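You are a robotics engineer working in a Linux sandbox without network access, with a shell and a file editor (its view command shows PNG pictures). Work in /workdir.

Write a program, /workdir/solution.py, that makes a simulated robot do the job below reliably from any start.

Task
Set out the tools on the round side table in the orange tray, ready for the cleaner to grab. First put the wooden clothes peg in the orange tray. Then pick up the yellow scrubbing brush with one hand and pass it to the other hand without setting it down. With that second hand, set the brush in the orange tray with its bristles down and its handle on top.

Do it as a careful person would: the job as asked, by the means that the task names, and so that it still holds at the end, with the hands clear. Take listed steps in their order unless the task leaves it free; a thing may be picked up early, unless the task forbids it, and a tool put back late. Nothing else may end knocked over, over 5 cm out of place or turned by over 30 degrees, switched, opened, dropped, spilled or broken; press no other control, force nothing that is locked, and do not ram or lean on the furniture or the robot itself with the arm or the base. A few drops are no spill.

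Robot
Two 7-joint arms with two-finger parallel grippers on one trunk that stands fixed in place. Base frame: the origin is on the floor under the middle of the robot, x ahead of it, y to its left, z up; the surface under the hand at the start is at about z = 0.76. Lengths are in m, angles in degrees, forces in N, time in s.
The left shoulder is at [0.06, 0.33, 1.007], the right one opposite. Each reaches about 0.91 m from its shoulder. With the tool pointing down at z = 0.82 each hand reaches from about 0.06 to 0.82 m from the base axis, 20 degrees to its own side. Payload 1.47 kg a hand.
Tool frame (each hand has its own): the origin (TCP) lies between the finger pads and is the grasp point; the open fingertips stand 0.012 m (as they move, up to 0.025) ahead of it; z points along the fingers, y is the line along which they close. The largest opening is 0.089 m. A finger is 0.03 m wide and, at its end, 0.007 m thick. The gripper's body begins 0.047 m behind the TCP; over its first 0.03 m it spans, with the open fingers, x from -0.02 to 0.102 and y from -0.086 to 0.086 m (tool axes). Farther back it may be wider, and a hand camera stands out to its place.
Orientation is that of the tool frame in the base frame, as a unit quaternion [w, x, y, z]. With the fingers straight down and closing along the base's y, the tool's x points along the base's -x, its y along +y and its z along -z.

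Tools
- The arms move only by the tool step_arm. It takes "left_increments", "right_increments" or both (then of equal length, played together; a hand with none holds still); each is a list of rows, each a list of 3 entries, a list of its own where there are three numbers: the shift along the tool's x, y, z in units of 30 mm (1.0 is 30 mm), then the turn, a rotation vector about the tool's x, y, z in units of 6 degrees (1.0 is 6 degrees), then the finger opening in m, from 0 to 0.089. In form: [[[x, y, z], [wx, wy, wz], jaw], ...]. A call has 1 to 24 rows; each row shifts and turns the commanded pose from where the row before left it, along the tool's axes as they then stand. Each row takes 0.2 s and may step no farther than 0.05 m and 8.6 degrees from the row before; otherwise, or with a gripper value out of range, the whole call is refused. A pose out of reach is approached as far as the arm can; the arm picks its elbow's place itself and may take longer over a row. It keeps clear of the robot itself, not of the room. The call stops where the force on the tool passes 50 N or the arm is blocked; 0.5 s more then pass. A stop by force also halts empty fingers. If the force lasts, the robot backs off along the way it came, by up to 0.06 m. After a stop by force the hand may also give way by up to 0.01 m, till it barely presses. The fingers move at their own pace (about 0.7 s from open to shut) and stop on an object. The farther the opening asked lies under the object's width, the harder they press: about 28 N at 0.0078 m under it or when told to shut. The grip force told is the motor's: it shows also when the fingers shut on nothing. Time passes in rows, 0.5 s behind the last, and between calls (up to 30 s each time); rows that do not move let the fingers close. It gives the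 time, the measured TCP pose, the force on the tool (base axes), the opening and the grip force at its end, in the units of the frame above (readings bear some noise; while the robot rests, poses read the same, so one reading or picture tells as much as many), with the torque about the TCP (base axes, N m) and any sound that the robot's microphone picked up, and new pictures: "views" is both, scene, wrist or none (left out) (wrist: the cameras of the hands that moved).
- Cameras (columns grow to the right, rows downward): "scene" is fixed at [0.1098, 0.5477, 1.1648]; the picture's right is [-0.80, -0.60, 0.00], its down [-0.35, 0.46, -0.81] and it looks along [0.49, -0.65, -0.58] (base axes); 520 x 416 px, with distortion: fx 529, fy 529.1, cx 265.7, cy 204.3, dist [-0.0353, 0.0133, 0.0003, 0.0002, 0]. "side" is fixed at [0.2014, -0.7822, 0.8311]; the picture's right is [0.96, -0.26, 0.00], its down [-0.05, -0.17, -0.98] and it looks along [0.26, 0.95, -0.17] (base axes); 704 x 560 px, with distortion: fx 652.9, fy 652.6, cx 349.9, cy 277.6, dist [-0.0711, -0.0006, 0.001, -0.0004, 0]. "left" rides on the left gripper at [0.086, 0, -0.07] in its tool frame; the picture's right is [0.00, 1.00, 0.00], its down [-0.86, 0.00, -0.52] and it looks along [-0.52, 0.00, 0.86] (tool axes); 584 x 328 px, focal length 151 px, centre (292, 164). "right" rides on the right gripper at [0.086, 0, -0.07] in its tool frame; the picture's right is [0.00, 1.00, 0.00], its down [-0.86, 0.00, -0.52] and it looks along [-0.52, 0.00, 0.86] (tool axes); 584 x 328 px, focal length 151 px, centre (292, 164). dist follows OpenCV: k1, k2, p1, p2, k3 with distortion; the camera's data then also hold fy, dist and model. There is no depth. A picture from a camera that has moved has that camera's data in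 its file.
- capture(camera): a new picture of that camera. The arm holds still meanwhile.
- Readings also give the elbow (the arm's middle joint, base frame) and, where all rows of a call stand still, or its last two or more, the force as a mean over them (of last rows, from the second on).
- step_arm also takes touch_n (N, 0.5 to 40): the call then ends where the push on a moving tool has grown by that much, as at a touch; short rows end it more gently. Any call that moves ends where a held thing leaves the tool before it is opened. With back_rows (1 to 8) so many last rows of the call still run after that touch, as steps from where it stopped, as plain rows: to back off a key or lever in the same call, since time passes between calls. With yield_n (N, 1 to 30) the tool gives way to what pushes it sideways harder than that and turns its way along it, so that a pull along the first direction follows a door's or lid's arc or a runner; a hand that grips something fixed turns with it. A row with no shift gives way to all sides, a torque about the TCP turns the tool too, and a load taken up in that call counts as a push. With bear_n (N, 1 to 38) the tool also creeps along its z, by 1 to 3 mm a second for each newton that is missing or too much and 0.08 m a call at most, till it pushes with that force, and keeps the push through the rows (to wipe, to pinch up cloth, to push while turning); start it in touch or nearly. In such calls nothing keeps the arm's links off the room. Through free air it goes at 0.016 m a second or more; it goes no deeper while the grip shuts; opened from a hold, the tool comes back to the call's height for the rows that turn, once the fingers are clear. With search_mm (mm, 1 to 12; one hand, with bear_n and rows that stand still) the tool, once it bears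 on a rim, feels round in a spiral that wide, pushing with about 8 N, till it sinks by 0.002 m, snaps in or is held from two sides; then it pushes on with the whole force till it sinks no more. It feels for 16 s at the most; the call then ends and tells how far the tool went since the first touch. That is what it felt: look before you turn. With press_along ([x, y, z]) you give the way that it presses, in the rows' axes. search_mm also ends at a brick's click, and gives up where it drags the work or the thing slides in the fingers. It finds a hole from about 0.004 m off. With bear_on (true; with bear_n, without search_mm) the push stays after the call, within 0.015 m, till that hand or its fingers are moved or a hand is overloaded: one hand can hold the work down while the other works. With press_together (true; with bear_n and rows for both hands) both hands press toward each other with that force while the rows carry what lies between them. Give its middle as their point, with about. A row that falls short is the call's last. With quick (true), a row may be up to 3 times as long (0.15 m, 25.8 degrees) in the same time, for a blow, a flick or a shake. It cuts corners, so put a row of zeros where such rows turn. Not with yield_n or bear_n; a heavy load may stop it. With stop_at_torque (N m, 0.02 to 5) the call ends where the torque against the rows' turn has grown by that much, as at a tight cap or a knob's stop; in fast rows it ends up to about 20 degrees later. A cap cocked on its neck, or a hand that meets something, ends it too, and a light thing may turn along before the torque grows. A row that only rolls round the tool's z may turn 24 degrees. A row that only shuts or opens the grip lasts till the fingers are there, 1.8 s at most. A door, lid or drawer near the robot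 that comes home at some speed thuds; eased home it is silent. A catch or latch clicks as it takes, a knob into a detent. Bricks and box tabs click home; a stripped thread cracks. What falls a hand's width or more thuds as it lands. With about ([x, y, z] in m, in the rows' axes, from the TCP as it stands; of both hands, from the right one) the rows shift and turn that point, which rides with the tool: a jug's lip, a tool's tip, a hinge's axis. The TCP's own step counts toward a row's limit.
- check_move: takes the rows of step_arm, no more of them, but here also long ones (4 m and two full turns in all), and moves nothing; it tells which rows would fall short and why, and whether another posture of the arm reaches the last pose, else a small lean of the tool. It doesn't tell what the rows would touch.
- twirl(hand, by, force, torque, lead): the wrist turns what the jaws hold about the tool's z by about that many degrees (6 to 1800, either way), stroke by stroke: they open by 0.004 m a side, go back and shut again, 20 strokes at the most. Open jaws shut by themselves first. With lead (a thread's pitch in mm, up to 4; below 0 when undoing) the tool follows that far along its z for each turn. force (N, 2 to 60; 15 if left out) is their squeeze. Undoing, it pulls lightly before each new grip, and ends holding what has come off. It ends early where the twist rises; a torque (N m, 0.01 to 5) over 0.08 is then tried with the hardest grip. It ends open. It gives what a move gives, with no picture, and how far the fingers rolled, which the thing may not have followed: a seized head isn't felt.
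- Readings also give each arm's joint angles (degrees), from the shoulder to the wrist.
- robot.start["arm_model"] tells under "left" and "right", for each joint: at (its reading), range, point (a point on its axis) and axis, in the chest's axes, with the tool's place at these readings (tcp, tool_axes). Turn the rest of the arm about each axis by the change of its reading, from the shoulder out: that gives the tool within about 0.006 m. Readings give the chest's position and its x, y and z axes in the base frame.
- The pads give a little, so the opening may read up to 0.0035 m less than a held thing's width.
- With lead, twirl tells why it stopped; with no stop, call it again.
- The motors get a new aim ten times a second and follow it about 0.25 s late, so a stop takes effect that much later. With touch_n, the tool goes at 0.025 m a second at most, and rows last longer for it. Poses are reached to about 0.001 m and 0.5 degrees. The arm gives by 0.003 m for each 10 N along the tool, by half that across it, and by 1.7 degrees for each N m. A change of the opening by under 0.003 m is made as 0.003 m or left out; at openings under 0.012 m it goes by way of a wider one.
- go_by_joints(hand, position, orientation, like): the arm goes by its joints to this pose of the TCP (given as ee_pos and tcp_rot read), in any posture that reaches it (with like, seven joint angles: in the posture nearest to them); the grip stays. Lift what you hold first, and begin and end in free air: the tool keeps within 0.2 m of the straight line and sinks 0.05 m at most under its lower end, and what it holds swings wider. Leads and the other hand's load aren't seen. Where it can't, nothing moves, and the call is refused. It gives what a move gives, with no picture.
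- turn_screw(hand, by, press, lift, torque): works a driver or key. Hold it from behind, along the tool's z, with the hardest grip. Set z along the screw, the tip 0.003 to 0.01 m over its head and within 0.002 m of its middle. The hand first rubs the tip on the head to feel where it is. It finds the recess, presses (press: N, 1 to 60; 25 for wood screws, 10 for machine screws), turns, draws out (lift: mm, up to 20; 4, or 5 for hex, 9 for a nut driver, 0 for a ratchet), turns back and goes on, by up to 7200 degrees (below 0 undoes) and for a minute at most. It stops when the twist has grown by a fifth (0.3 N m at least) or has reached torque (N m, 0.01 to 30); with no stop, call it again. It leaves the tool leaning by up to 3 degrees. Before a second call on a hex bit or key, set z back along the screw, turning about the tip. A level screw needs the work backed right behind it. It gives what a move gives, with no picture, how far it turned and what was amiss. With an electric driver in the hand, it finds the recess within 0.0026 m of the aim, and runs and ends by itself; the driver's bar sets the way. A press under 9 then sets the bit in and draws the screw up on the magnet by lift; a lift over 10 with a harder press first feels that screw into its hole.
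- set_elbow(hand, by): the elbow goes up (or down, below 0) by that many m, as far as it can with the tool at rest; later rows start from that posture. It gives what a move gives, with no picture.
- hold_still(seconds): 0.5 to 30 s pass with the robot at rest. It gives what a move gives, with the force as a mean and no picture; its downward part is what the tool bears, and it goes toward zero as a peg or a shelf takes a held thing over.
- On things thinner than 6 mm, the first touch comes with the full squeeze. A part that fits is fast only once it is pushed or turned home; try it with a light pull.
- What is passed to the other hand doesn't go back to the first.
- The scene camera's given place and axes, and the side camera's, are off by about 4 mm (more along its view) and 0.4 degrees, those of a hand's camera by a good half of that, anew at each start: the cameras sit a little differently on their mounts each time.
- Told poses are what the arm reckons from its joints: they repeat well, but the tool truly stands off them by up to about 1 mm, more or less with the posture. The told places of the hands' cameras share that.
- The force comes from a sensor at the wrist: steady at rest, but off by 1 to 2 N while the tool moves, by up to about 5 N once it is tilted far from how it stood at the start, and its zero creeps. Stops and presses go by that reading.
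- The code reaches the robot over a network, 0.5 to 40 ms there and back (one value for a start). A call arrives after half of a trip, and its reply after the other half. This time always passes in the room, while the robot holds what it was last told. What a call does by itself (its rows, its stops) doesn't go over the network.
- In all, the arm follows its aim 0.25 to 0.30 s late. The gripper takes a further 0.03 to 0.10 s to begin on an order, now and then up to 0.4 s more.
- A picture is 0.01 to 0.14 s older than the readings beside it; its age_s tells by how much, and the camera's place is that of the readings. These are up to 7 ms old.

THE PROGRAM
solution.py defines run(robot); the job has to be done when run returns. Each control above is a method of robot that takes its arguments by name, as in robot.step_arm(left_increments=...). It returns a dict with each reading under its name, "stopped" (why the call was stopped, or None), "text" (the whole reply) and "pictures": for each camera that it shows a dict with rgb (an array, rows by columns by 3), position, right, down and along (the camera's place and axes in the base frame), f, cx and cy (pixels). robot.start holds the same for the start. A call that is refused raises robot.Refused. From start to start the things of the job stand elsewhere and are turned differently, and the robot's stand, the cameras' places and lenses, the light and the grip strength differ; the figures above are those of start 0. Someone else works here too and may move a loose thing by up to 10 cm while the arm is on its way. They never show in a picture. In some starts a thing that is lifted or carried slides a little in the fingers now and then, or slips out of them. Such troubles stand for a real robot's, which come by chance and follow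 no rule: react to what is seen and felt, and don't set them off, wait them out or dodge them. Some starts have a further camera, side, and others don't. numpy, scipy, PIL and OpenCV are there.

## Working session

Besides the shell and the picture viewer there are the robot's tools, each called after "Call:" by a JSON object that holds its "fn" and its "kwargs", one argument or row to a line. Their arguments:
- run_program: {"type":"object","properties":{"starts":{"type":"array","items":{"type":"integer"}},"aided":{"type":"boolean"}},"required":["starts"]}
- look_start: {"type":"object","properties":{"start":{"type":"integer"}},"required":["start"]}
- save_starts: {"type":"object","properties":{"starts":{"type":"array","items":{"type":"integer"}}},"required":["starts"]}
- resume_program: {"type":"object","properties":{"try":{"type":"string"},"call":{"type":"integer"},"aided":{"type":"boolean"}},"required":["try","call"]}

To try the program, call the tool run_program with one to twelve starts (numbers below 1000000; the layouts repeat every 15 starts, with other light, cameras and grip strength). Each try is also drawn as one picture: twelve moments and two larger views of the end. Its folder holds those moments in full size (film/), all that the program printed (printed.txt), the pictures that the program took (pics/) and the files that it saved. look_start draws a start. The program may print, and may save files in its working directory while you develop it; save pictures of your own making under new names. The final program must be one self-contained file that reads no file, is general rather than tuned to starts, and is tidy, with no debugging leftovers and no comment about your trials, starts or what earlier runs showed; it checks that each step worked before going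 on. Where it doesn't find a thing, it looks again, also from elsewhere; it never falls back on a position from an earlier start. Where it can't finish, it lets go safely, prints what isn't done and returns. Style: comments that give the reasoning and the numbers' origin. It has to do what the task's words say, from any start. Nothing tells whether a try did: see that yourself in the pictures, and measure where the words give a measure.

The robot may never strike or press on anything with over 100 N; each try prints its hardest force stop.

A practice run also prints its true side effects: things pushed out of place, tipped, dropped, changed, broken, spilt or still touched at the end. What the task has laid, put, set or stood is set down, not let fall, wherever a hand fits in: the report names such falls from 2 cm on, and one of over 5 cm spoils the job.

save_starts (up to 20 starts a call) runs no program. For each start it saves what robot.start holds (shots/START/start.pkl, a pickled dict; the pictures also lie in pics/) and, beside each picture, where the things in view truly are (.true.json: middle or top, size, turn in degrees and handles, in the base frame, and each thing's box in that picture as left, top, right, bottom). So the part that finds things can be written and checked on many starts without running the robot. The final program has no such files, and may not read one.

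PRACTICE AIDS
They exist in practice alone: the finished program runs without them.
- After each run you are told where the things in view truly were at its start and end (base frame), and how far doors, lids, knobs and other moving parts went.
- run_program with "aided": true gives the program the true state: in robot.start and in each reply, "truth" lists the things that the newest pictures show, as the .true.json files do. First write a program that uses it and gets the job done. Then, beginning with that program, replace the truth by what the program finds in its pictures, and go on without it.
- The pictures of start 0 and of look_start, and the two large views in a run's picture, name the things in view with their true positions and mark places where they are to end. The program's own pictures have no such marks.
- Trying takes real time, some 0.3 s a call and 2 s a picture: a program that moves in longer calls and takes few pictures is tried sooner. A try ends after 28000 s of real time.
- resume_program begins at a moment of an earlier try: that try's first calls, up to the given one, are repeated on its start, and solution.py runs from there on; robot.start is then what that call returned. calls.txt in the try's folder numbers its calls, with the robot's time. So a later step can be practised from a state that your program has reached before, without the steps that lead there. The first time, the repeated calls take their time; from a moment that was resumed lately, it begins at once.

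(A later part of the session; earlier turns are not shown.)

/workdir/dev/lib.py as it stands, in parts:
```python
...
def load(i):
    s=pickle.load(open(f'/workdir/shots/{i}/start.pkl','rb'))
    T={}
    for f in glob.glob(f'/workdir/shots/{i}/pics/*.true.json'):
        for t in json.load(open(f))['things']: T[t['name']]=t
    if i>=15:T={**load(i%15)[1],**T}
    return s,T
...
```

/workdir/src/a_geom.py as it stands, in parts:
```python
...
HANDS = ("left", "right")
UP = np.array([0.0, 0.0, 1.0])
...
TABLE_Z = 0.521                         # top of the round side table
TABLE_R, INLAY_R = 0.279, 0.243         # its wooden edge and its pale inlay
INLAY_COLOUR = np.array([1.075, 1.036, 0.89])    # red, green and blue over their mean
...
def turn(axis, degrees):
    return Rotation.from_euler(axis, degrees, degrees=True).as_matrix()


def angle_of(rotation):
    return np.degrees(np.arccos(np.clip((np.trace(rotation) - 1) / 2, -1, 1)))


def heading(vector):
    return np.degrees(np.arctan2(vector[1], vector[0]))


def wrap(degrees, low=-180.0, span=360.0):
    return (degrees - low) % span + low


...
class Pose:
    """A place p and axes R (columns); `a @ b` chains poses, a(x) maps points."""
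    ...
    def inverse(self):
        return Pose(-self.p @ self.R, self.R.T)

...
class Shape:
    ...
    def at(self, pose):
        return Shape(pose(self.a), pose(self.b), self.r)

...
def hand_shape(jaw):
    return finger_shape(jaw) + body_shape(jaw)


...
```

```bash
cd /workdir && cat src/b_see.py
```

```text
# ---------------------------------------------------------------------------
# Seeing
# ---------------------------------------------------------------------------
class View:
    """One picture of a hand camera, its colour classes and what the robot hides in it."""

    def __init__(self, hand, picture, robot_shape, gains=(1, 1, 1)):
        self.hand, self.robot = hand, robot_shape
        self.origin = np.array(picture["position"], float)
        self.axes = np.array([picture["right"], picture["down"], picture["along"]], float)
        self.f, self.middle = picture["f"], np.array([picture["cx"], picture["cy"]])
        self.rgb = cv2.GaussianBlur(np.asarray(picture["rgb"], np.float32)[..., :3] / 255, (0, 0), 0.6)
        self.classify(gains)

    def classify(self, gains):
        """Soft masks by hue and saturation, which hardly change in shadow.

        The camera's tone curve adds 10 degrees of hue from black to white, and 5 more where
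        red is clipped. Without that the hues are: tray 7-14, the table's edge 20-26,
        peg 28-36, brush 38-48. The inlay's saturation stays under 0.35.
        """
        hue, self.sat, _ = cv2.split(cv2.cvtColor(self.rgb * np.float32(gains), cv2.COLOR_RGB2HSV))
        self.val = self.rgb.max(-1)
        self.hue = hue = wrap(hue, -60) - 10 * (self.val - 0.5) - 5 * ramp(self.val, 0.97, 1.0)
        lit = ramp(self.val, 0.05, 0.09)
        self.orange = lit * ramp(hue, -5, 2) * ramp(hue, 20, 16) * ramp(self.sat, 0.50, 0.64)
        self.brown = lit * ramp(hue, 15, 19) * ramp(hue, 31, 27) * ramp(self.sat, 0.40, 0.55)
        # Shadows and bristles take on colour from their surroundings, so dark pixels need more of it.
        vivid = self.sat + 0.3 * (np.minimum(self.val, 0.65) - 0.5)
        self.wood = ramp(self.val, 0.07, 0.13) * ramp(hue, 25, 29) * ramp(hue, 42, 37) * ramp(vivid, 0.29, 0.43)
        self.yellow = lit * ramp(hue, 33, 39) * ramp(hue, 66, 58) * ramp(vivid, 0.42, 0.58)

    def white_balance(self, table):
        """Channel gains that give the table's inlay its own cream colour; None if little of it shows."""
        points = grid(table, INLAY_R, 0.01, TABLE_Z).reshape(-1, 3)
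        points = points[np.linalg.norm(points - table, axis=1) < INLAY_R - 0.015]
        colours = self.sample(self.rgb, points[~self.hidden(points, self.robot, 0.005)])
        top, low = colours.max(1), colours.min(1)
        colours = colours[(low > 0.55 * top) & (top > 0.12) & (top < 0.95)]
        if len(colours) < 100:
            return None
        colours = colours[colours.max(1) >= np.percentile(colours.max(1), 60)]
        return INLAY_COLOUR / np.median(colours / colours.mean(1, keepdims=True), axis=0)

    def project(self, points):
        """Pixels of points; those behind the camera land outside the picture."""
        q = (points - self.origin) @ self.axes.T
        return self.middle + self.f * np.clip(q[..., :2] / np.maximum(q[..., 2:], 1e-6), -5, 5)

    def rays(self, pixels):
        return unit(np.c_[(pixels - self.middle) / self.f, np.ones(len(pixels))] @ self.axes)

    def on_plane(self, rays, z):
        return self.origin + rays * ((z - self.origin[2]) / np.minimum(rays[:, 2:], -1e-3))

    def sample(self, image, points):
        """The image's values at a list or a grid of points; 0 outside the picture."""
        pixels = self.project(points).astype(np.float32)
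        if pixels.ndim == 2:
            return self.sample(image, points[:, None])[:, 0] if len(points) else image[0, :0]
        return cv2.remap(np.float32(image), pixels[..., 0], pixels[..., 1], cv2.INTER_LINEAR)

    def hidden(self, points, shape, margin=0.002):
        """Whether the shape stands between the camera and each point."""
        offsets = points.reshape(-1, 3) - self.origin
        ranges = np.linalg.norm(offsets, axis=1, keepdims=True)
        miss, depth = shape.misses(self.origin, offsets / ranges)
        # A hand camera sits inside its own housing, which hides nothing.
        return ((miss < margin) & (depth > 0.035) & (depth < ranges)).any(1).reshape(points.shape[:-1])

    def outline(self, mask, most=160):
        """Rays through the edge of a soft mask, leaving out the picture's border."""
        x, y, w, h = cv2.boundingRect((mask > 0.5).astype(np.uint8))
        if w == 0:
            return np.zeros((0, 3))
        x, y = max(x - 2, 0), max(y - 2, 0)
        fine = cv2.resize(mask[y:y + h + 4, x:x + w + 4], None, fx=3, fy=3) > 0.5
        contours, _ = cv2.findContours(fine.astype(np.uint8), cv2.RETR_EXTERNAL, cv2.CHAIN_APPROX_NONE)
        # Holes are mostly highlights, and short contours are grain.
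        longest = max(len(c) for c in contours)
        pixels = np.vstack([c[:, 0] for c in contours if len(c) >= 0.1 * longest]) / 3 - 1 / 3 + (x, y)
        pixels = pixels[((pixels > 1) & (pixels < np.array(mask.shape[::-1]) - 2)).all(1)]
        return self.rays(pixels[::len(pixels) // most + 1]) if len(pixels) else np.zeros((0, 3))

    def blobs(self, image, centre, reach, z, least_area):
        """The image with only those patches left that lie near `centre` at height z and are
        big enough (area as seen from the camera), and the rays through their middles."""
        count, labels, stats, middles = cv2.connectedComponentsWithStats((image > 0.5).astype(np.uint8))
        rays = self.rays(np.nan_to_num(middles))
        places = self.on_plane(rays, z)
        # A pixel at angle a from the optical axis covers cos(a)^3 / f^2 of solid angle.
        areas = (stats[:, cv2.CC_STAT_AREA] * (rays @ self.axes[2]) ** 3
                 * ((places - self.origin) ** 2).sum(1) / self.f ** 2)
        keep = (np.linalg.norm(places[:, :2] - centre[:2], axis=1) < reach) & (areas > least_area)
        keep[0] = False
        near = cv2.dilate(keep[labels].astype(np.uint8), np.ones((3, 3), np.uint8))
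        return image * near, places[keep], areas[keep]


def grid(centre, half, step, z):
    ticks = np.arange(-round(half / step), round(half / step) + 1) * step
    x, y = np.meshgrid(centre[0] + ticks, centre[1] + ticks)
    return np.stack([x, y, np.full_like(x, z)], -1)


def find_table(views):
    """The middle of the table's top, or None: where a brown ring surrounds a pale one."""
    points = grid((0.6, 0.0), 0.6, 0.004, TABLE_Z)     # all the floor plan that the arms reach
    radius = np.linalg.norm(grid((0, 0), 0.3, 0.004, 0), axis=-1)
    edge = ((radius > INLAY_R) & (radius < TABLE_R - 0.008)).astype(np.float32)
    beside = ((radius > INLAY_R - 0.028) & (radius < INLAY_R)).astype(np.float32)
    kernel = edge / edge.sum() - beside / beside.sum()
    score = sum(cv2.filter2D(view.sample(view.brown, points),
                                           -1, kernel, borderType=cv2.BORDER_CONSTANT) for view in views)
    best = np.unravel_index(score.argmax(), score.shape)
    return points[best] if score[best] > 0.1 * len(views) else None


def fit(residuals, start, scale=0.0015, steps=25):
    """Robust least squares; edges that something else cuts off count as outliers."""
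    return least_squares(lambda q: residuals(q) / scale, start, loss="cauchy", max_nfev=steps,
                         ftol=1e-4, xtol=1e-4, x_scale="jac")


def tray_miss(view, rays, tray):
    """By how much rays miss the tray: it is the hull of its rim, its lip and its foot."""
    levels = ((TRAY_H - 0.002, TRAY_RIM), (TRAY_H - 0.008, TRAY_RIM), (0.001, TRAY_FLOOR + 0.002))
    gaps = [box_distance(tray.local(view.on_plane(rays, TABLE_Z + z))[:, :2], half, 0.02) for z, half in levels]
    return np.min(gaps, axis=0)


def find_tray(views, table):
    """The tray's pose, or None, from the outline of the largest orange patch."""
    edges, guesses = [], []
    for view in views:
        mask, places, areas = view.blobs(view.orange, table, TABLE_R, TABLE_Z + TRAY_H / 2, 0.004)
        rays = view.outline(mask)
        if len(rays) > 30:
            edges.append((view, rays[~view.hidden(view.on_plane(rays, TABLE_Z + TRAY_H), view.robot, 0.005)]))
            guesses.append((areas.max(), places[areas.argmax()]))
    if not edges:
        return None

    def gaps(q):
        return np.concatenate([tray_miss(view, rays, flat_pose(q[0], q[1], TABLE_Z, q[2]))
                               for view, rays in edges])

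    guess = max(guesses, key=lambda g: g[0])[1]
    rough = min((fit(gaps, (*guess[:2], yaw), 0.006) for yaw in range(0, 180, 30)), key=lambda f: f.cost)
    q = fit(gaps, rough.x).x
    return flat_pose(q[0], q[1], TABLE_Z, q[2]) if np.mean(np.abs(gaps(q)) < 0.004) > 0.4 else None


def find_bottle(views, tray):
    """The foot of the clear bottle in the tray, or None: it pales the orange behind it."""
    spots = grid((0, 0), 0.11, 0.005, FLOOR_Z - TABLE_Z).reshape(-1, 3)
    spots = tray(spots[box_distance(spots[:, :2], TRAY_FLOOR) < -0.012])
    bottles = Shape(spots + BOTTLE_R * UP, spots + 0.10 * UP, np.full(len(spots), BOTTLE_R))
    score = np.zeros(len(spots))
    for view in views:
        points = grid((0, 0), 0.135, 0.006, TRAY_H).reshape(-1, 3)
        points = tray(points[box_distance(points[:, :2], TRAY_RIM, 0.02) < -0.006])
        points = points[~view.hidden(points, view.robot, 0.006)]
        if len(points) == 0:
            continue
        pale = ramp(view.sat, 0.72, 0.6) * ramp(view.hue, 24, 20) * ramp(view.val, 0.12, 0.2)
        votes = view.sample(pale - view.orange, points)
        score += votes @ (bottles.misses(view.origin, unit(points - view.origin))[0] < 0)
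    return spots[score.argmax()] if score.max() > 20 else None


def ground_under(point, tray):
    return FLOOR_Z if box_distance(tray.local(point)[:2], TRAY_FLOOR) < 0 else TABLE_Z


def brush_edges(views, centre, reach):
    """Per view the rays along the brush's yellow outline, and places to start fitting from."""
    edges, guesses = [], []
    for view in views:
        mask, places, areas = view.blobs(view.yellow, centre, reach, centre[2], 0.0004)
        rays = view.outline(mask)
        if len(rays):
            # Where a finger cuts the outline off, it isn't the brush's own.
            far = view.origin + rays * np.linalg.norm(centre - view.origin)
            rays = rays[~view.hidden(far, view.robot, 0.002)]
        if len(rays) > 25:
            edges.append((view, rays))
            guesses.append((areas.sum(), np.average(places, axis=0, weights=areas)))
    return edges, [place for _, place in sorted(guesses, key=lambda g: -g[0])]


def brush_gaps(edges, pose):
    shape = BRUSH_YELLOW.at(pose)
    return np.concatenate([shape.miss(view.origin, rays) for view, rays in edges])


def brush_match(edges, pose):
    """The share of the outline that the pose explains to 4 mm."""
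    return np.mean(np.abs(brush_gaps(edges, pose)) < 0.004)


def resting_brush(x, y, z, yaw, roll):
    """The brush with its plate's middle over (x, y), rolled about its length, lying on height z."""
    R = turn("z", yaw) @ turn("x", roll)
    shape = BRUSH.at(Pose(R=R))
    lowest = (np.minimum(shape.a[:, 2], shape.b[:, 2]) - shape.r).min()
    return Pose(np.array([x, y, 0]) - R[:, 2] * (0.045, 0.045, 0) + (z - lowest) * UP, R)


def find_brush(views, table, tray):
    """The pose of the brush at rest and how well it matches, or (None, 0)."""
    edges, guesses = brush_edges(views, table + 0.05 * UP, TABLE_R + 0.04)
    if not edges:
        return None, 0.0
    z = ground_under(guesses[0], tray)
    thinned = [(view, rays[::3]) for view, rays in edges]
    tries = []
    for roll in (0, SIDE_ROLL, -SIDE_ROLL):
        def gaps(q, some=thinned):
            return brush_gaps(some, resting_brush(q[0], q[1], z, q[2], roll))

        rough = sorted((fit(gaps, (*guesses[0][:2], yaw), 0.005, 10) for yaw in range(0, 360, 45)),
                       key=lambda f: f.cost)
        best = min((fit(lambda q: gaps(q, edges), f.x) for f in rough[:3]), key=lambda f: f.cost)
        tries.append((best.cost, resting_brush(best.x[0], best.x[1], z, best.x[2], roll)))
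        if brush_match(edges, tries[0][1]) > 0.85:      # plainly upright
            break
    pose = min(tries, key=lambda t: t[0])[1]
    return pose, brush_match(edges, pose)


def find_held_brush(views, tool, hold):
    """The brush's pose in the tool's frame, starting from `hold`, and how well it matches.

    It can slide and swing between the pads, but they keep its handle in their middle plane.
    """
    edges, _ = brush_edges(views, (tool @ hold)((0, 0, 0.05)), 0.15)
    if not edges:
        return hold, 0.0

    def held(q):
        return Pose(q[:3], Rotation.from_rotvec(q[3:], degrees=True).as_matrix()) @ hold

    def gaps(q):
        pose = held(q)
        off_plane = pose([BAR - (0.04, 0, 0), BAR + (0.04, 0, 0)])[:, 1]
        # The last terms lean on the old hold, where the pictures leave something open.
        return np.r_[brush_gaps(edges, tool @ pose), np.repeat(off_plane, 60), 0.3 * q[:3], 0.0003 * q[3:]]

    rough = [fit(gaps, (0, 0, 0, 0, swing, 0), 0.005, 12) for swing in (0, -20, 20)]
    pose = held(fit(gaps, min(rough, key=lambda f: f.cost).x).x)
    return pose, brush_match(edges, tool @ pose)


def peg_template(x, y):
    """Weights, at places in the peg's own frame, for the peg itself and for a band around it."""
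    gap = box_distance(np.stack([x, y], -1), np.array([PEG_L, PEG_W]) / 2)
    return ramp(gap, 0.0015, -0.0015), ramp(gap, 0.003, 0.006) * ramp(gap, 0.016, 0.013)


def find_peg(views, centre, reach, covers, tray):
    """The lying peg's pose within reach of centre and its score (1 is perfect), or (None, 0).

    The pictures are laid flat at the height of the peg's middle and searched for a bar of wood
    colour that has none around it. `covers` is what else may hide the table.
    """
    step = 0.002
    points = grid(centre, reach + PEG_L / 2 + 0.016, step, TABLE_Z + PEG_H / 2)
    in_tray = box_distance(tray.local(points)[..., :2], TRAY_FLOOR) < 0
    points[in_tray, 2] += FLOOR_Z - TABLE_Z
    wood, seen = np.zeros((2, *in_tray.shape), np.float32)
    for view in views:
        coarse = points[::2, ::2]
        at_rim = view.on_plane(unit(coarse.reshape(-1, 3) - view.origin), TABLE_Z + TRAY_H)
        over_rim = box_distance(tray.local(at_rim)[:, :2], TRAY_RIM, 0.02).reshape(coarse.shape[:2]) < 0.003
        free = ~view.hidden(coarse, view.robot + covers) & ~(over_rim & ~in_tray[::2, ::2])
        free = np.kron(free, np.ones((2, 2)))[:len(points), :len(points)]
        # Nearer views are sharper and count for more.
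        weight = free * view.sample(np.ones_like(view.wood), points) * 0.09 / ((points - view.origin) ** 2).sum(-1)
        wood += weight * view.sample(view.wood, points)
        seen += weight
    known = ramp(seen, 0.0, 0.1)
    wood = np.float32(known * wood / np.maximum(seen, 1e-6))
    allowed = np.linalg.norm(points[..., :2] - centre[:2], axis=-1) < reach

    def scores(yaw, shift=(0, 0)):
        offsets = (grid((0, 0), 0.054, step, 0) - (*shift, 0)) @ turn("z", yaw)
        bar, band = peg_template(offsets[..., 0], offsets[..., 1])
        return np.float32(bar / bar.sum() - band / band.sum())

    maps = np.array([cv2.filter2D(wood, -1, scores(yaw), borderType=cv2.BORDER_CONSTANT) * allowed
                     for yaw in range(0, 180, 10)])
    k, row, column = np.unravel_index(maps.argmax(), maps.shape)
    patch = np.pad(wood, 27)[row:row + 55, column:column + 55]
    best = minimize(lambda q: -(patch * scores(q[2], q[:2] / 1000)).sum(), (0, 0, 10 * k), method="Nelder-Mead",
                    options={"initial_simplex": np.vstack([np.zeros(3), np.diag([2, 2, 4])]) + (0, 0, 10 * k),
                             "xatol": 0.1, "fatol": 1e-3})
    x, y, z = points[row, column] + (*best.x[:2] / 1000, 0)
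    return flat_pose(x, y, z, best.x[2]), -best.fun
```

```bash
cd /workdir && cat dev/base.py dev/ev.py dev/lib.py dev/pr.sh; cat solution.py
```

```text
import numpy as np, pickle, cv2
from scipy.spatial.transform import Rotation as Ro
def down(yaw,tilt=0,roll=0):
    # tool x (camera side) towards yaw; body leaning to +x by tilt, to +y by roll
    a=np.radians(yaw)
    R=np.array([[np.cos(a),np.sin(a),0],[np.sin(a),-np.cos(a),0],[0,0,-1.]]).T
    return R@Ro.from_euler('x',roll,degrees=True).as_matrix()@Ro.from_euler('y',-tilt,degrees=True).as_matrix()
class B:
    def __init__(s,robot):
        s.r=robot;s.last=robot.start;s.jaw={h:robot.start[h+'_grip_width'] for h in('left','right')};s.log=[]
    def pose(s,h):
        q=s.last[h+'_tcp_rot'];return np.array(s.last[h+'_ee_pos']),Ro.from_quat([*q[1:],q[0]]).as_matrix()
    def rows(s,h,p1,R1,jaw,step=0.03,turn=7):
        p,R=s.pose(h);rv=Ro.from_matrix(R.T@R1).as_rotvec()
        n=int(max(1,np.ceil(np.linalg.norm(p1-p)/step),np.ceil(np.degrees(np.linalg.norm(rv))/turn)))
        out=[]
        for k in range(n):
            Rk=R@Ro.from_rotvec(rv*k/n).as_matrix()
            out.append([(Rk.T@(p1-p)/n/0.03).tolist(),(np.degrees(rv)/n/6).tolist(),float(jaw)])
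        return out
    def go(s,h,p1=None,R1=None,jaw=None,step=0.03,turn=7,**kw):
        p,R=s.pose(h);p1=p if p1 is None else np.array(p1,float);R1=R if R1 is None else R1
        if jaw is not None:s.jaw[h]=jaw
        rows=s.rows(h,p1,R1,s.jaw[h],step,turn)
        for k in range(0,len(rows),24):
            s.last=s.r.step_arm(**{h+'_increments':rows[k:k+24]},**kw)
            if s.last['stopped']:break
        p,R=s.pose(h)
        print(h,'t',s.last['t'],'err',((p-p1)*1000).round(1),round(np.degrees(Ro.from_matrix(R.T@R1).magnitude()),1),s.last['stopped'],s.last[h+'_wrist_force'],s.last[h+'_grip_width'],s.last[h+'_grasp_force'],s.last[h+'_joint angles'])
    def snap(s,cam,tag=''):
        r=s.r.capture(camera=cam);d={k:v for k,v in s.last.items() if k!='pictures'};d.update(r);s.log.append((tag,cam,d));return r
    def save(s):
        pickle.dump((s.r.start,s.log),open('log.pkl','wb'))
import sys,time;sys.path.insert(0,'dev')
from lib import load
exec(open('src/a_geom.py').read()+open('src/b_see.py').read())
np.set_printoptions(suppress=True,linewidth=200)
def tool(s,h):
    q=s[h+'_tcp_rot'];return Pose(s[h+'_ee_pos'],Rotation.from_quat([*q[1:],q[0]]).as_matrix())
def views_of(s,cams=('left','right')):
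    rb=hand_shape(s['left_grip_width']).at(tool(s,'left'))+hand_shape(s['right_grip_width']).at(tool(s,'right'))
    return [View(c,s['pictures'][c],rb) for c in cams if c in s['pictures']]
if __name__=='__main__':
  E=[]
  for i in range(60):
    s,T=load(i);V=views_of(s);t0=time.time()
    tc=np.array(T['plastic tray']['centre'])+[.0125,-.1315,0]
    tb=find_table(V)
    for v in V:
        g=v.white_balance(tb)
        if g is not None:v.classify(g)
    t1=time.time();tr=find_tray(V,tb);t2=time.time();bo=find_bottle(V,tr);t3=time.time();br,m=find_brush(V,tb,tr);t4=time.time()
    if br is None:print(i,'no brush');continue
    pg,sc=find_peg(V,tb,TABLE_R,BRUSH.at(br),tr);t5=time.time()
    e=np.r_[(tb-tc)[:2]*1e3,(tr.p-T['plastic tray']['centre'])[:2]*1e3,wrap(tr.yaw()+57,-90,180),(bo-T['spray bottle']['centre'])[:2]*1e3 if bo is not None else (99,99),(br.p-T['scrubbing brush']['centre'])[:2]*1e3,wrap(br.yaw()-T['scrubbing brush']['yaw']),(pg.p-T['clothes peg']['centre'])[:2]*1e3,wrap(pg.yaw()-T['clothes peg']['yaw'],-90,180),m*100,sc*100]
    E.append(e)
    if (abs(e[:-2])>8).any() or m<.6 or sc<.35:print(i,e.round())
  E=np.array(E);print(np.median(E,0).round(1),'\n',(1.48*np.median(abs(E-np.median(E,0)),0)).round(1),np.diff([t0,t1,t2,t3,t4,t5]).round(2))
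import pickle,json,glob,cv2,numpy as np
def load(i):
    s=pickle.load(open(f'/workdir/shots/{i}/start.pkl','rb'))
    T={}
    for f in glob.glob(f'/workdir/shots/{i}/pics/*.true.json'):
        for t in json.load(open(f))['things']: T[t['name']]=t
    if i>=15:T={**load(i%15)[1],**T}
    return s,T
def axes(c): 
    return np.array([c['right'],c['down'],c['along']],float)
def proj(c,P):
    q=(np.asarray(P,float)-c['position'])@axes(c).T
    x=q[...,0]/q[...,2];y=q[...,1]/q[...,2]
    if 'dist' in c:
        k1,k2,p1,p2,k3=c['dist'];r2=x*x+y*y;k=1+k1*r2+k2*r2*r2+k3*r2**3
        x,y=x*k+2*p1*x*y+p2*(r2+2*x*x),y*k+p1*(r2+2*y*y)+2*p2*x*y
    return np.stack([c['f']*x+c['cx'],c.get('fy',c['f'])*y+c['cy']],-1)
def ray(c,uv):
    K=np.array([[c['f'],0,c['cx']],[0,c.get('fy',c['f']),c['cy']],[0,0,1.]])
    n=cv2.undistortPoints(np.array(uv,float).reshape(-1,1,2),K,np.array(c.get('dist',np.zeros(5)),float)).reshape(-1,2)
    return np.c_[n,np.ones(len(n))]@axes(c)
def onplane(c,uv,z):
    d=ray(c,uv);p=np.array(c['position']);return p+d*((z-p[2])/d[:,2:3])
def plane_view(c,o,ex,ey,w,h,res):
    gx,gy=np.meshgrid(np.arange(w)*res,np.arange(h)*res)
    P=np.array(o)+gx[...,None]*np.array(ex)+gy[...,None]*np.array(ey)
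    uv=proj(c,P).astype(np.float32)
    return cv2.remap(np.ascontiguousarray(c['rgb'][:,:,::-1]),uv[...,0],uv[...,1],cv2.INTER_CUBIC)
for d in $(ls -d runs/* | tail -$1); do echo "== $d"; cut -c1-${2:-220} $d/printed.txt; done
import numpy as np, pickle, cv2
from scipy.spatial.transform import Rotation as Ro
def down(yaw,tilt=0,roll=0):
    # tool x (camera side) towards yaw; body leaning to +x by tilt, to +y by roll
    a=np.radians(yaw)
    R=np.array([[np.cos(a),np.sin(a),0],[np.sin(a),-np.cos(a),0],[0,0,-1.]]).T
    return R@Ro.from_euler('x',roll,degrees=True).as_matrix()@Ro.from_euler('y',-tilt,degrees=True).as_matrix()
class B:
    def __init__(s,robot):
        s.r=robot;s.last=robot.start;s.jaw={h:robot.start[h+'_grip_width'] for h in('left','right')};s.log=[]
    def pose(s,h):
        q=s.last[h+'_tcp_rot'];return np.array(s.last[h+'_ee_pos']),Ro.from_quat([*q[1:],q[0]]).as_matrix()
    def rows(s,h,p1,R1,jaw,step=0.03,turn=7):
        p,R=s.pose(h);rv=Ro.from_matrix(R.T@R1).as_rotvec()
        n=int(max(1,np.ceil(np.linalg.norm(p1-p)/step),np.ceil(np.degrees(np.linalg.norm(rv))/turn)))
        out=[]
        for k in range(n):
            Rk=R@Ro.from_rotvec(rv*k/n).as_matrix()
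            out.append([(Rk.T@(p1-p)/n/0.03).tolist(),(np.degrees(rv)/n/6).tolist(),float(jaw)])
        return out
    def go(s,h,p1=None,R1=None,jaw=None,step=0.03,turn=7,**kw):
        p,R=s.pose(h);p1=p if p1 is None else np.array(p1,float);R1=R if R1 is None else R1
        if jaw is not None:s.jaw[h]=jaw
        rows=s.rows(h,p1,R1,s.jaw[h],step,turn)
        for k in range(0,len(rows),24):
            s.last=s.r.step_arm(**{h+'_increments':rows[k:k+24]},**kw)
            if s.last['stopped']:break
        p,R=s.pose(h)
        s.note(h)
    def snap(s,cam,tag=''):
        r=s.r.capture(camera=cam);d={k:v for k,v in s.last.items() if k!='pictures'};d.update(r);s.log.append((tag,cam,d));return r
    def save(s):
        pickle.dump((s.r.start,s.log),open('log.pkl','wb'))
def rz(a): return Ro.from_euler('z',a,degrees=True).as_matrix()
def run(robot):
    b=B(robot);K={};st=['start']
    def upd(tr,h):
        for t in tr:
            if t['name'] not in('clothes peg','scrubbing brush','plastic tray','spray bottle'):continue
            K[t['name']]=t
    prev={}
    def note(h):
        upd(b.last['truth'],h);p,R=b.pose(h);out=''
        for n,t in K.items():
            k=(tuple(t['centre']),t['yaw'],t['tilt'])
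            if n in prev and prev[n]!=k:out+=f" | {n[-5:]} {k} rel {((np.array(k[0])-p)@R*1000).round()}"
            prev[n]=k
        if out or b.last['stopped']:print(b.last['t'],st[0],h[0],b.last[h+'_grip_width'],(b.last['stopped'] or '')[:90],[l for l in b.last['text'].split('\n') if 'sound' in l or 'heard' in l],out)
    b.note=note
    upd(robot.start['truth'],0)
    def T(n):
        return K[n]
    b.go('right',[0.36,-0.22,0.80]);b.go('left',[0.42,0.1,0.76],views='wrist')
    for k in range(3):
        peg=T('clothes peg');p=np.array(peg['centre'])
        yaw=(peg['yaw']-140)%180+140;st[0]='peg hover'
        b.go('left',p+[0,0,.15],down(yaw),0.04);b.go('left',p+[0,0,.08]);st[0]='peg down'
        if T('clothes peg')['centre']!=peg['centre']:continue
        b.go('left',[p[0],p[1],.548])
        if T('clothes peg')['centre']!=peg['centre']:b.go('left',p+[0,0,.12]);continue
        break
    st[0]='peg grip';b.go('left',jaw=0.0);st[0]='peg lift'
    b.go('left',b.pose('left')[0]+[0,0,.07])
    tray=T('plastic tray');Rt=rz(tray['yaw']);tc=np.array(tray['centre']);tc[2]=.524
    q=tc+Rt@[-.04,.05,0];st[0]='peg carry'
    b.go('left',[q[0],q[1],.62],down(303));st[0]='peg lower'
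    b.go('left',[q[0],q[1],.56]);b.go('left',[q[0],q[1],.545],touch_n=2,step=.01);st[0]='peg let go'
    b.go('left',jaw=0.03);b.go('left',[q[0],q[1],.66])
    b.go('left',[0.42,0.25,0.76],down(250));st[0]='br hover'
    b.go('right',[0.40,-0.08,0.76],views='wrist')
    for k in range(3):
        br=T('scrubbing brush');Rb=rz(br['yaw']);o=np.array(br['centre']);o[2]=.521
        yaw=(br['yaw']-75)%180+75;e=np.sign(np.cos(np.radians(yaw-br['yaw'])))
        g=o+Rb@[-.0095+e*.025,0,.075];R=down(yaw,10);st[0]='br hover'
        b.go('right',g-R[:,2]*.07,R,0.06)
        if T('scrubbing brush')['centre']!=br['centre']:continue
        st[0]='br down';b.go('right',g,R)
        if T('scrubbing brush')['centre']!=br['centre']:b.go('right',g-R[:,2]*.09);continue
        break
    st[0]='br grip';b.go('right',jaw=0);st[0]='br lift'
    b.go('right',g+[0,0,.06])
    H=tc+[.0125-.13,-.1315-.06,0];H[2]=.66;st[0]='br carry'
    R=down(250,10);b.go('right',H,R)
    d=rz(70)[:,0];g2=H+d*.058;R2=down(250,-50);st[0]='meet'
    b.go('left',g2-R2[:,2]*.09,R2,.06)
    b.go('left',g2,R2,step=.02)
    b.go('left',jaw=0);st[0]='release'
    b.go('right',jaw=0.06);b.go('right',H-R[:,2]*.08);st[0]='carry2';b.go('left')
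    tray=T('plastic tray');Rt=rz(tray['yaw']);tc=np.array(tray['centre']);tc[2]=.524
    q=tc+Rt@[-.0-.033,-.035,.075];R3=down(303,-50)
    b.go('left',[q[0],q[1],.67],R3);st[0]='lower'
    b.go('left',q+[0,0,.015]);b.go('left',q-[0,0,.01],touch_n=3,step=.01);st[0]='let go'
    b.go('left',jaw=.06);b.go('left',q-R3[:,2]*.07+[0,0,.02])
```

View /workdir/runs/005_start3/film.png

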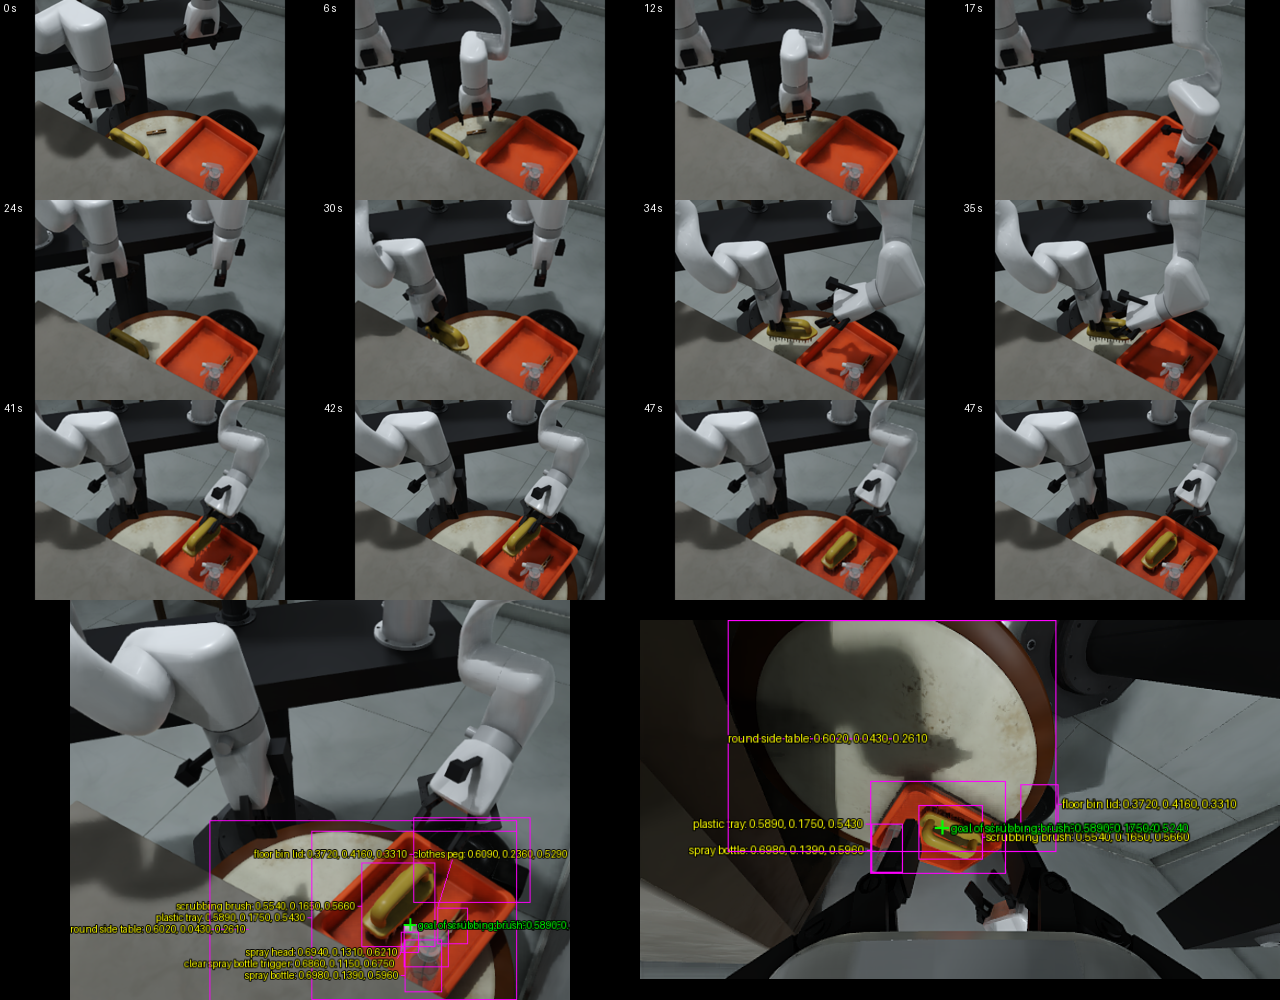

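```bash
cd /workdir && ls runs runs/005_start3 && python3 -c "
import sys;sys.path.insert(0,'dev')
from lib import load
import numpy as np, json
s,T=load(0)
print(s.keys())
print(json.dumps(s['arm_model']))
print(s['text'][:1500])
for i in range(15):
    s,T=load(i)
    tc=np.array(T['plastic tray']['centre'])+[.0125,-.1315,0]
    b=T['scrubbing brush'];p=T['clothes peg']
    print(i,tc[:2].round(3),'brush',(np.array(b['centre'])-tc)[:2].round(3),b['yaw'],'peg',(np.array(p['centre'])-tc)[:2].round(3),p['yaw'],s['left_ee_pos'],s['right_ee_pos'])
"; cat dev/room.py
```

```text
runs:
002_start3
005_start3
006_start18
006_start33
006_start48
006_start63
006_start78
006_start93

runs/005_start3:
calls.txt
film
film.png
log.pkl
pics
printed.txt
solution.py
dict_keys(['stopped', 'text', 't', 'left_ee_pos', 'left_tcp_rot', 'left_wrist_force', 'left_moment', 'left_grip_width', 'left_grasp_force', 'left_joint angles', 'left_elbow', 'right_ee_pos', 'right_tcp_rot', 'right_wrist_force', 'right_moment', 'right_grip_width', 'right_grasp_force', 'right_joint angles', 'right_elbow', 'chest position', 'chest axes', 'pictures', 'arm_model'])
{"left": {"at": [-33.38, 22.77, 39.27, 117.67, -19.88, 46.09, -162.31], "range": [[-175.0, 175.0], [-116.0, 118.0], [-175.0, 175.0], [-3.0, 181.0], [-175.0, 175.0], [-95.0, 178.0], [-175.0, 175.0]], "point": [[0.06, 0.33, 0.0], [0.06, 0.33, 0.0], [0.1547, 0.3924, 0.2702], [0.2043, 0.3853, 0.2544], [0.4955, 0.3199, 0.0694], [0.4955, 0.3199, 0.0694], [0.5679, 0.2968, -0.0276]], "axis": [[0.0, 0.0, -1.0], [-0.5502, 0.835, 0.0], [-0.3232, -0.2129, -0.9221], [0.0614, 0.9676, -0.245], [-0.6862, 0.2191, 0.6936], [0.3042, 0.9526, 0.0], [0.0001, 0.0, 1.0]], "slides": [false, false, false, false, false, false, false], "tcp": [0.5678, 0.2968, -0.1774], "tool_axes":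 [[-1.0, 0.0004, 0.0001], [0.0004, 1.0, 0.0], [-0.0001, 0.0, -1.0]]}, "right": {"at": [-48.42, 40.43, 61.55, 112.67, -44.06, 54.64, -144.19], "range": [[-175.0, 175.0], [-116.0, 118.0], [-175.0, 175.0], [-3.0, 181.0], [-175.0, 175.0], [-95.0, 178.0], [-175.0, 175.0]], "point": [[0.06, -0.33, 0.0], [0.06, -0.33, 0.0], [0.1861, -0.4721, 0.223], [0.2333, -0.4557, 0.2068], [0.518, -0.3184, 0.0539], [0.518, -0.3184, 0.0539], [0.5797, -0.2739, -0.0431]], "axis": [[0.0, 0.0, 1.0], [0.748, 0.6636, 0.0], [0.4304, -0.4851, 0.7612], [-0.0878, 0.8168, 0.5702], [0.6631, 0.4751, -0.5784], [-0.5801, 0.8145, 0.0041], [-0.0021, 0.0035, -1.0]], "slides": [false, false, false, false, false, false, false], "tcp": [0.5794, -0.2734, -0.1929], "tool_axes": [[-1.0, 0.0061, 0.0021], [0.0061, 1.0, 0.0035], [-0.0021, 0.0035, -1.0]]}}
t: 0.0
left_ee_pos: [0.5678, 0.297, 0.8296]
left_tcp_rot: [0.0, 0.0, 1.0, 0.0]
left_wrist_force: [0.0, 0.0, 0.0]
left_moment: [0.0, 0.0, 0.0]
left_grip_width: 0.0888
left_grasp_force: 0.1
left_joint angles: [-33.4, 22.8, 39.3, 117.7, -19.9, 46.1, -162.3]
left_elbow: [0.2041, 0.385, 1.2611]
right_ee_pos: [0.5794, -0.2732, 0.8141]
right_tcp_rot: [-0.001, 0.003, 1.0, 0.002]
right_wrist_force: [0.0, 0.0, 0.0]
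right_moment: [0.0, 0.0, 0.0]
right_grip_width: 0.0888
right_grasp_force: 0.0
right_joint angles: [-48.4, 40.4, 61.6, 112.7, -44.1, 54.6, -144.2]
right_elbow: [0.233, -0.4561, 1.214]
chest position: [-0.0001, 0.0, 1.0071]
chest axes: [[1.0, 0.0004, 0.0], [-0.0004, 1.0, 0.0], [0.0, 0.0, 1.0]]
0 [ 0.602 -0.029] brush [-0.083 -0.11 ] 158.0 peg [-0.23  -0.015] -107.0 [0.5678, 0.297, 0.8296] [0.5794, -0.2732, 0.8141]
1 [0.67  0.044] brush [-0.124 -0.149] -87.0 peg [-0.246 -0.031] 140.0 [0.3855, 0.2581, 0.7553] [0.5273, -0.1961, 0.777]
2 [0.638 0.006] brush [-0.128 -0.12 ] -45.0 peg [-0.079 -0.091] -39.0 [0.4769, 0.2065, 0.7792] [0.5737, -0.1969, 0.8418]
3 [0.601 0.043] brush [-0.12  -0.107] 42.0 peg [-0.172 -0.001] -94.0 [0.328, 0.2142, 0.8] [0.5054, -0.1031, 0.7675]
4 [ 0.609 -0.036] brush [-0.14  -0.102] 19.0 peg [-0.168  0.016] -134.0 [0.5184, 0.2462, 0.7828] [0.6234, -0.2248, 0.8257]
5 [ 0.578 -0.004] brush [-0.21 -0.06] -53.0 peg [-0.112 -0.019] -44.0 [0.5925, 0.2289, 0.8497] [0.5834, -0.2656, 0.8116]
6 [ 0.577 -0.004] brush [-0.218 -0.026] 136.0 peg [-0.078 -0.083] -53.0 [0.6075, 0.2421, 0.819] [0.4374, -0.1544, 0.765]
7 [ 0.648 -0.003] brush [-0.09  -0.112] 126.0 peg [-0.212 -0.023] -128.0 [0.5742, 0.2419, 0.8561] [0.5524, -0.2083, 0.8152]
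8 [ 0.656 -0.012] brush [-0.174 -0.038] -55.0 peg [-0.126  0.012] -52.0 [0.5941, 0.253, 0.8528] [0.4725, -0.1472, 0.8095]
9 [ 0.602 -0.029] brush [-0.092 -0.102] -27.0 peg [-0.181  0.016] 139.0 [0.5855, 0.2964, 0.8519] [0.5929, -0.2429, 0.8434]
10 [ 0.606 -0.032] brush [-0.118 -0.09 ] 173.0 peg [-0.212 -0.013] -169.0 [0.6151, 0.2188, 0.8238] [0.5735, -0.3061, 0.7952]
11 [ 0.676 -0.032] brush [-0.149 -0.12 ] -144.0 peg [-0.16  -0.027] -155.0 [0.6083, 0.1791, 0.7755] [0.3458, -0.183, 0.7732]
12 [0.6   0.044] brush [-0.121 -0.151] 65.0 peg [-0.218 -0.025] 103.0 [0.3323, 0.2074, 0.8099] [0.4303, -0.169, 0.7722]
13 [0.644 0.002] brush [-0.128 -0.12 ] -45.0 peg [-0.128 -0.012] 144.0 [0.5201, 0.2721, 0.7988] [0.5268, -0.1502, 0.7546]
14 [0.642 0.004] brush [-0.09 -0.14] -113.0 peg [-0.172 -0.072] -159.0 [0.5272, 0.2745, 0.7633] [0.4204, -0.1938, 0.7545]
import sys;sys.path.insert(0,'dev')
from lib import *
U=np.array([1,-1,0])/2**.5;V=np.array([1,1,0])/2**.5
# counter top edge: in top-down views at z=.76 find the edge's apparent u, regress on the view slope
A=[];b=[]
for i in range(60):
    s,T=load(i);c=np.array(T['plastic tray']['centre'])+[.0125,-.1315,0];c[2]=.76
    for cam in('scene','right','side'):
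        p=s['pictures'][cam];d=p['position']-c;uc=d@U
        if uc<0.11 or d[2]<0.1:continue
        im=plane_view(p,c+0.05*U+0.12*V,U,-V,100,300,0.001).astype(float)
        ok=im.min((1,2))>0
        if ok.sum()<50:continue
        g=np.median(np.abs(np.diff(im[ok],axis=1)).sum(2),0);k=g.argmax()
        if g[k]>12:A.append([1,(.09-uc)/d[2]]);b.append(.05+(k+.5)*.001)
A=np.array(A);b=np.array(b);x=np.linalg.lstsq(A,b,rcond=None)[0];print(len(b),x,np.std(A@x-b),A[:,1].min())
ims=[]
for i,cam,u in ((2,'side',.09),(2,'side',.13),(8,'scene',.13)):
    s,T=load(i);c=np.array(T['plastic tray']['centre'])+[.0125,-.1315,0];c[2]=.85
    im=cv2.convertScaleAbs(plane_view(s['pictures'][cam],c+u*U+0.4*V,-V,[0,0,-1],450,200,0.002),alpha=2.5)
    for k in range(0,450,25):
        cv2.line(im,(k,0),(k,399),(0,255*(k==200),120),1);cv2.line(im,(0,k),(449,k),(0,0,120),1)
    ims.append(im)
i2=[]
for i,cam,v in ((0,'side',-.38),(7,'side',-.38),(3,'side',-.34)):
    s,T=load(i);c=np.array(T['plastic tray']['centre'])+[.0125,-.1315,0];c[2]=.85
    im=cv2.convertScaleAbs(plane_view(s['pictures'][cam],c+v*V-.1*U,U,[0,0,-1],450,200,0.001),alpha=2.5)
    for k in range(0,450,50):
        cv2.line(im,(k,0),(k,399),(0,255*(k==100),120),1);cv2.line(im,(0,k),(449,k),(0,0,120),1)
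    i2.append(im)
cv2.imwrite('dev/m1.png',np.vstack([np.hstack(ims),np.hstack(i2)]))
```

```bash
cd /workdir && sed -i 's/TABLE_R, INLAY_R = 0.279, 0.243 /TABLE_R, INLAY_R = 0.279, 0.250 /' src/a_geom.py && cat > src/c_move.py <<'EOF'


# ---------------------------------------------------------------------------
# Moving
# ---------------------------------------------------------------------------
class Setback(Exception):
    """A step didn't work out; the job carries on from how things then stand."""


def down(yaw, pitch=0.0, roll=0.0):
    """Tool axes with the fingers down and the camera's side towards `yaw`. The hand
    leans sideways by `roll`, and to the camera's side by `pitch`."""
    return turn("z", yaw) @ turn("x", 180 + roll) @ turn("y", -pitch)


def lean_and_yaw(R):
    """Tool axes as a turn about the vertical, followed by a lean (a rotation vector)."""
    axis = np.cross(-UP, R[:, 2])
    lean = axis / max(np.linalg.norm(axis), 1e-9) * np.arccos(np.clip(-R[2, 2], -1, 1))
    return lean, heading(Rotation.from_rotvec(-lean).apply(R[:, 0]))


def glide(a, b, swing=0.0, step=0.025):
    """Poses from a (left out) to b, one for each row. Of the ways round the vertical it takes the
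    one nearest to `swing` degrees. A row may turn by 8.6 degrees; these turn by 7 at most."""
    (lean_a, yaw_a), (lean_b, yaw_b) = lean_and_yaw(a.R), lean_and_yaw(b.R)
    swing += wrap(yaw_b - yaw_a - swing)
    turning = np.hypot(swing, np.degrees(np.linalg.norm(lean_b - lean_a))) * 1.1
    count = int(np.ceil(max(np.linalg.norm(b.p - a.p) / step, turning / 7, 1)))
    return [Pose(a.p + t * (b.p - a.p),
                 Rotation.from_rotvec(lean_a + t * (lean_b - lean_a)).as_matrix() @ down(yaw_a + t * swing))
            for t in np.arange(1, count + 1) / count]


class Arms:
    """The robot's calls in terms of poses. Rows go on from the commanded pose, kept in `aim`."""

    def __init__(self, robot):
        self.robot, self.reading = robot, robot.start
        self.aim = {hand: self.tool(hand) for hand in HANDS}
        self.jaw = {hand: min(self.width(hand), 0.089) for hand in HANDS}

    def tool(self, hand):
        w, *xyz = self.reading[hand + "_tcp_rot"]
        return Pose(self.reading[hand + "_ee_pos"], Rotation.from_quat([*xyz, w]).as_matrix())

    def width(self, hand):
        return max(float(self.reading[hand + "_grip_width"]), 0.0)

    def shape(self, hand):
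        return hand_shape(self.width(hand)).at(self.tool(hand))

    def picture(self, hand):
        return self.robot.capture(camera=hand)["pictures"][hand]

    def rows(self, hand, path):
        """In step_arm's units: 30 mm and 6 degrees."""
        steps = [a.inverse() @ b for a, b in zip([self.aim[hand], *path], path)]
        return [[(s.p / 0.03).tolist(), (Rotation.from_matrix(s.R).as_rotvec(degrees=True) / 6).tolist(),
                 float(self.jaw[hand])] for s in steps]

    def reaches(self, hand, path):
        picks = np.unique(np.linspace(0, len(path) - 1, 24).round().astype(int))
        reply = self.robot.check_move(**{hand + "_increments": self.rows(hand, [path[k] for k in picks])})
        return "every row is in reach" in reply["text"]

    def follow(self, hand, path, **guard):
        """Goes along the path; False where the robot stopped or fell short."""
        for first in range(0, len(path), 24):
            part = path[first:first + 24]
            self.reading = self.robot.step_arm(**{hand + "_increments": self.rows(hand, part)}, **guard)
            lag = part[-1].inverse() @ self.tool(hand)
            if self.reading["stopped"] or np.linalg.norm(lag.p) > 0.005 or angle_of(lag.R) > 3:
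                self.aim[hand] = self.tool(hand)
                return False
            self.aim[hand] = part[-1]
        return True

    def grip(self, hand, jaw):
        """Such a row lasts till the fingers are there."""
        self.jaw[hand] = jaw
        self.follow(hand, [self.aim[hand]])
EOF
cat > dev/exp1.py <<'EOF'
def run(robot):
    A=Arms(robot);f=open('log.txt','w')
    def go(h,p,R,sw=0,tag=''):
        path=glide(A.aim[h],Pose(p,R),sw)
        rep=robot.check_move(**{h+'_increments':A.rows(h,path[::len(path)//24+1])})
        t=A.reading['t'];ok=A.follow(h,path)
        T=A.tool(h);E=np.array(A.reading[h+'_elbow'])
        print(h[0],tag,'ok' if ok else 'FAIL',round(A.reading['t']-t-.2*len(path),1),np.round(A.reading[h+'_joint angles']).astype(int).tolist(),E.round(2),'' if 'every row is in reach' in rep['text'] else rep['text'][:300],(A.reading['stopped'] or '')[:100],file=f,flush=True)
        return rep
    tb=np.array([.601,.043,0])
    for h in HANDS: go(h,[*A.aim[h].p[:2],.85],A.aim[h].R)
    rep=go('right',[.36,-.27,.82],down(215),tag='rest');go('left',[.40,.27,.82],down(165),tag='rest')
    print({k:v for k,v in rep.items()},file=f)
    H=tb+[-.13,-.05,.67]
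    for yaw in (205,220,235,250):
        go('right',H,down(180),tag='hub')
        for p in (0,10,20,30,45): go('right',H,down(yaw,p),tag=f'{yaw} {p}')
    go('right',H,down(180),tag='hub')
    for yaw in (135,90,45):
        for p in (0,20,40): go('right',H+[-.02,.02,0],down(yaw,p),tag=f'{yaw} {p}')
    go('right',H,down(130),tag='hub')
    go('right',[.36,-.27,.82],down(215),tag='rest')
    for yaw in (220,235,250):
        for p in (-45,-60,-70): go('left',H+[0.01,.05,0],down(yaw,p),tag=f'{yaw} {p}')
    for yaw in (250,270,290,303):
        for p in (-45,-60): go('left',tb+[-.06,.14,.67],down(yaw,p),tag=f'place {yaw} {p}')
    go('left',[.40,.27,.82],down(200),tag='rest')
EOF
cat src/a_geom.py src/b_see.py src/c_move.py dev/exp1.py > solution.py
```

```text
(no output)
```

Call:
{"fn": "run_program", "kwargs": {
  "starts": [3],
  "aided": true
}}

```text
start 3: the program ran to its end; ended at 104 s after 116 calls; force stops 0; side effects: none; picture: runs/007_start3/film.png
truly, at the start (base frame, m): clothes peg middle [0.429, 0.042, 0.526], turned -94.0 degrees; orange tray top [0.589, 0.175, 0.524], turned -57.0 degrees; scrubbing brush middle [0.481, -0.064, 0.563], turned 42.0 degrees; clear spray bottle trigger middle [0.685, 0.115, 0.675], turned to -0.0 degrees (shut 0.0, open 20.0); spray head middle [0.694, 0.131, 0.621], turned 62.0 degrees; round side table middle [0.602, 0.043, 0.261], turned -45.0 degrees; spray bottle middle [0.698, 0.139, 0.596], turned 62.0 degrees; plastic tray middle [0.589, 0.175, 0.543], turned -57.0 degrees
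truly, at the end (base frame, m): clothes peg middle [0.429, 0.042, 0.526], turned -94.0 degrees; orange tray top [0.589, 0.175, 0.524], turned -57.0 degrees; scrubbing brush middle [0.481, -0.064, 0.563], turned 42.0 degrees; plastic tray middle [0.589, 0.175, 0.543], turned -57.0 degrees; spray head middle [0.694, 0.131, 0.621], turned 62.0 degrees; clear spray bottle trigger middle [0.685, 0.115, 0.675], turned to -0.0 degrees (shut 0.0, open 20.0); spray bottle middle [0.698, 0.139, 0.596], turned 62.0 degrees
truly, parts that move: clear spray bottle trigger turns from 0 (shut) to 20 (open) degrees: -0 at the start, -0 to -0 on the way, -0 at the end; floor bin lid turns from 0 (shut) to 98 (open) degrees: -0 at the start, -0 to -0 on the way, -0 at the end
```

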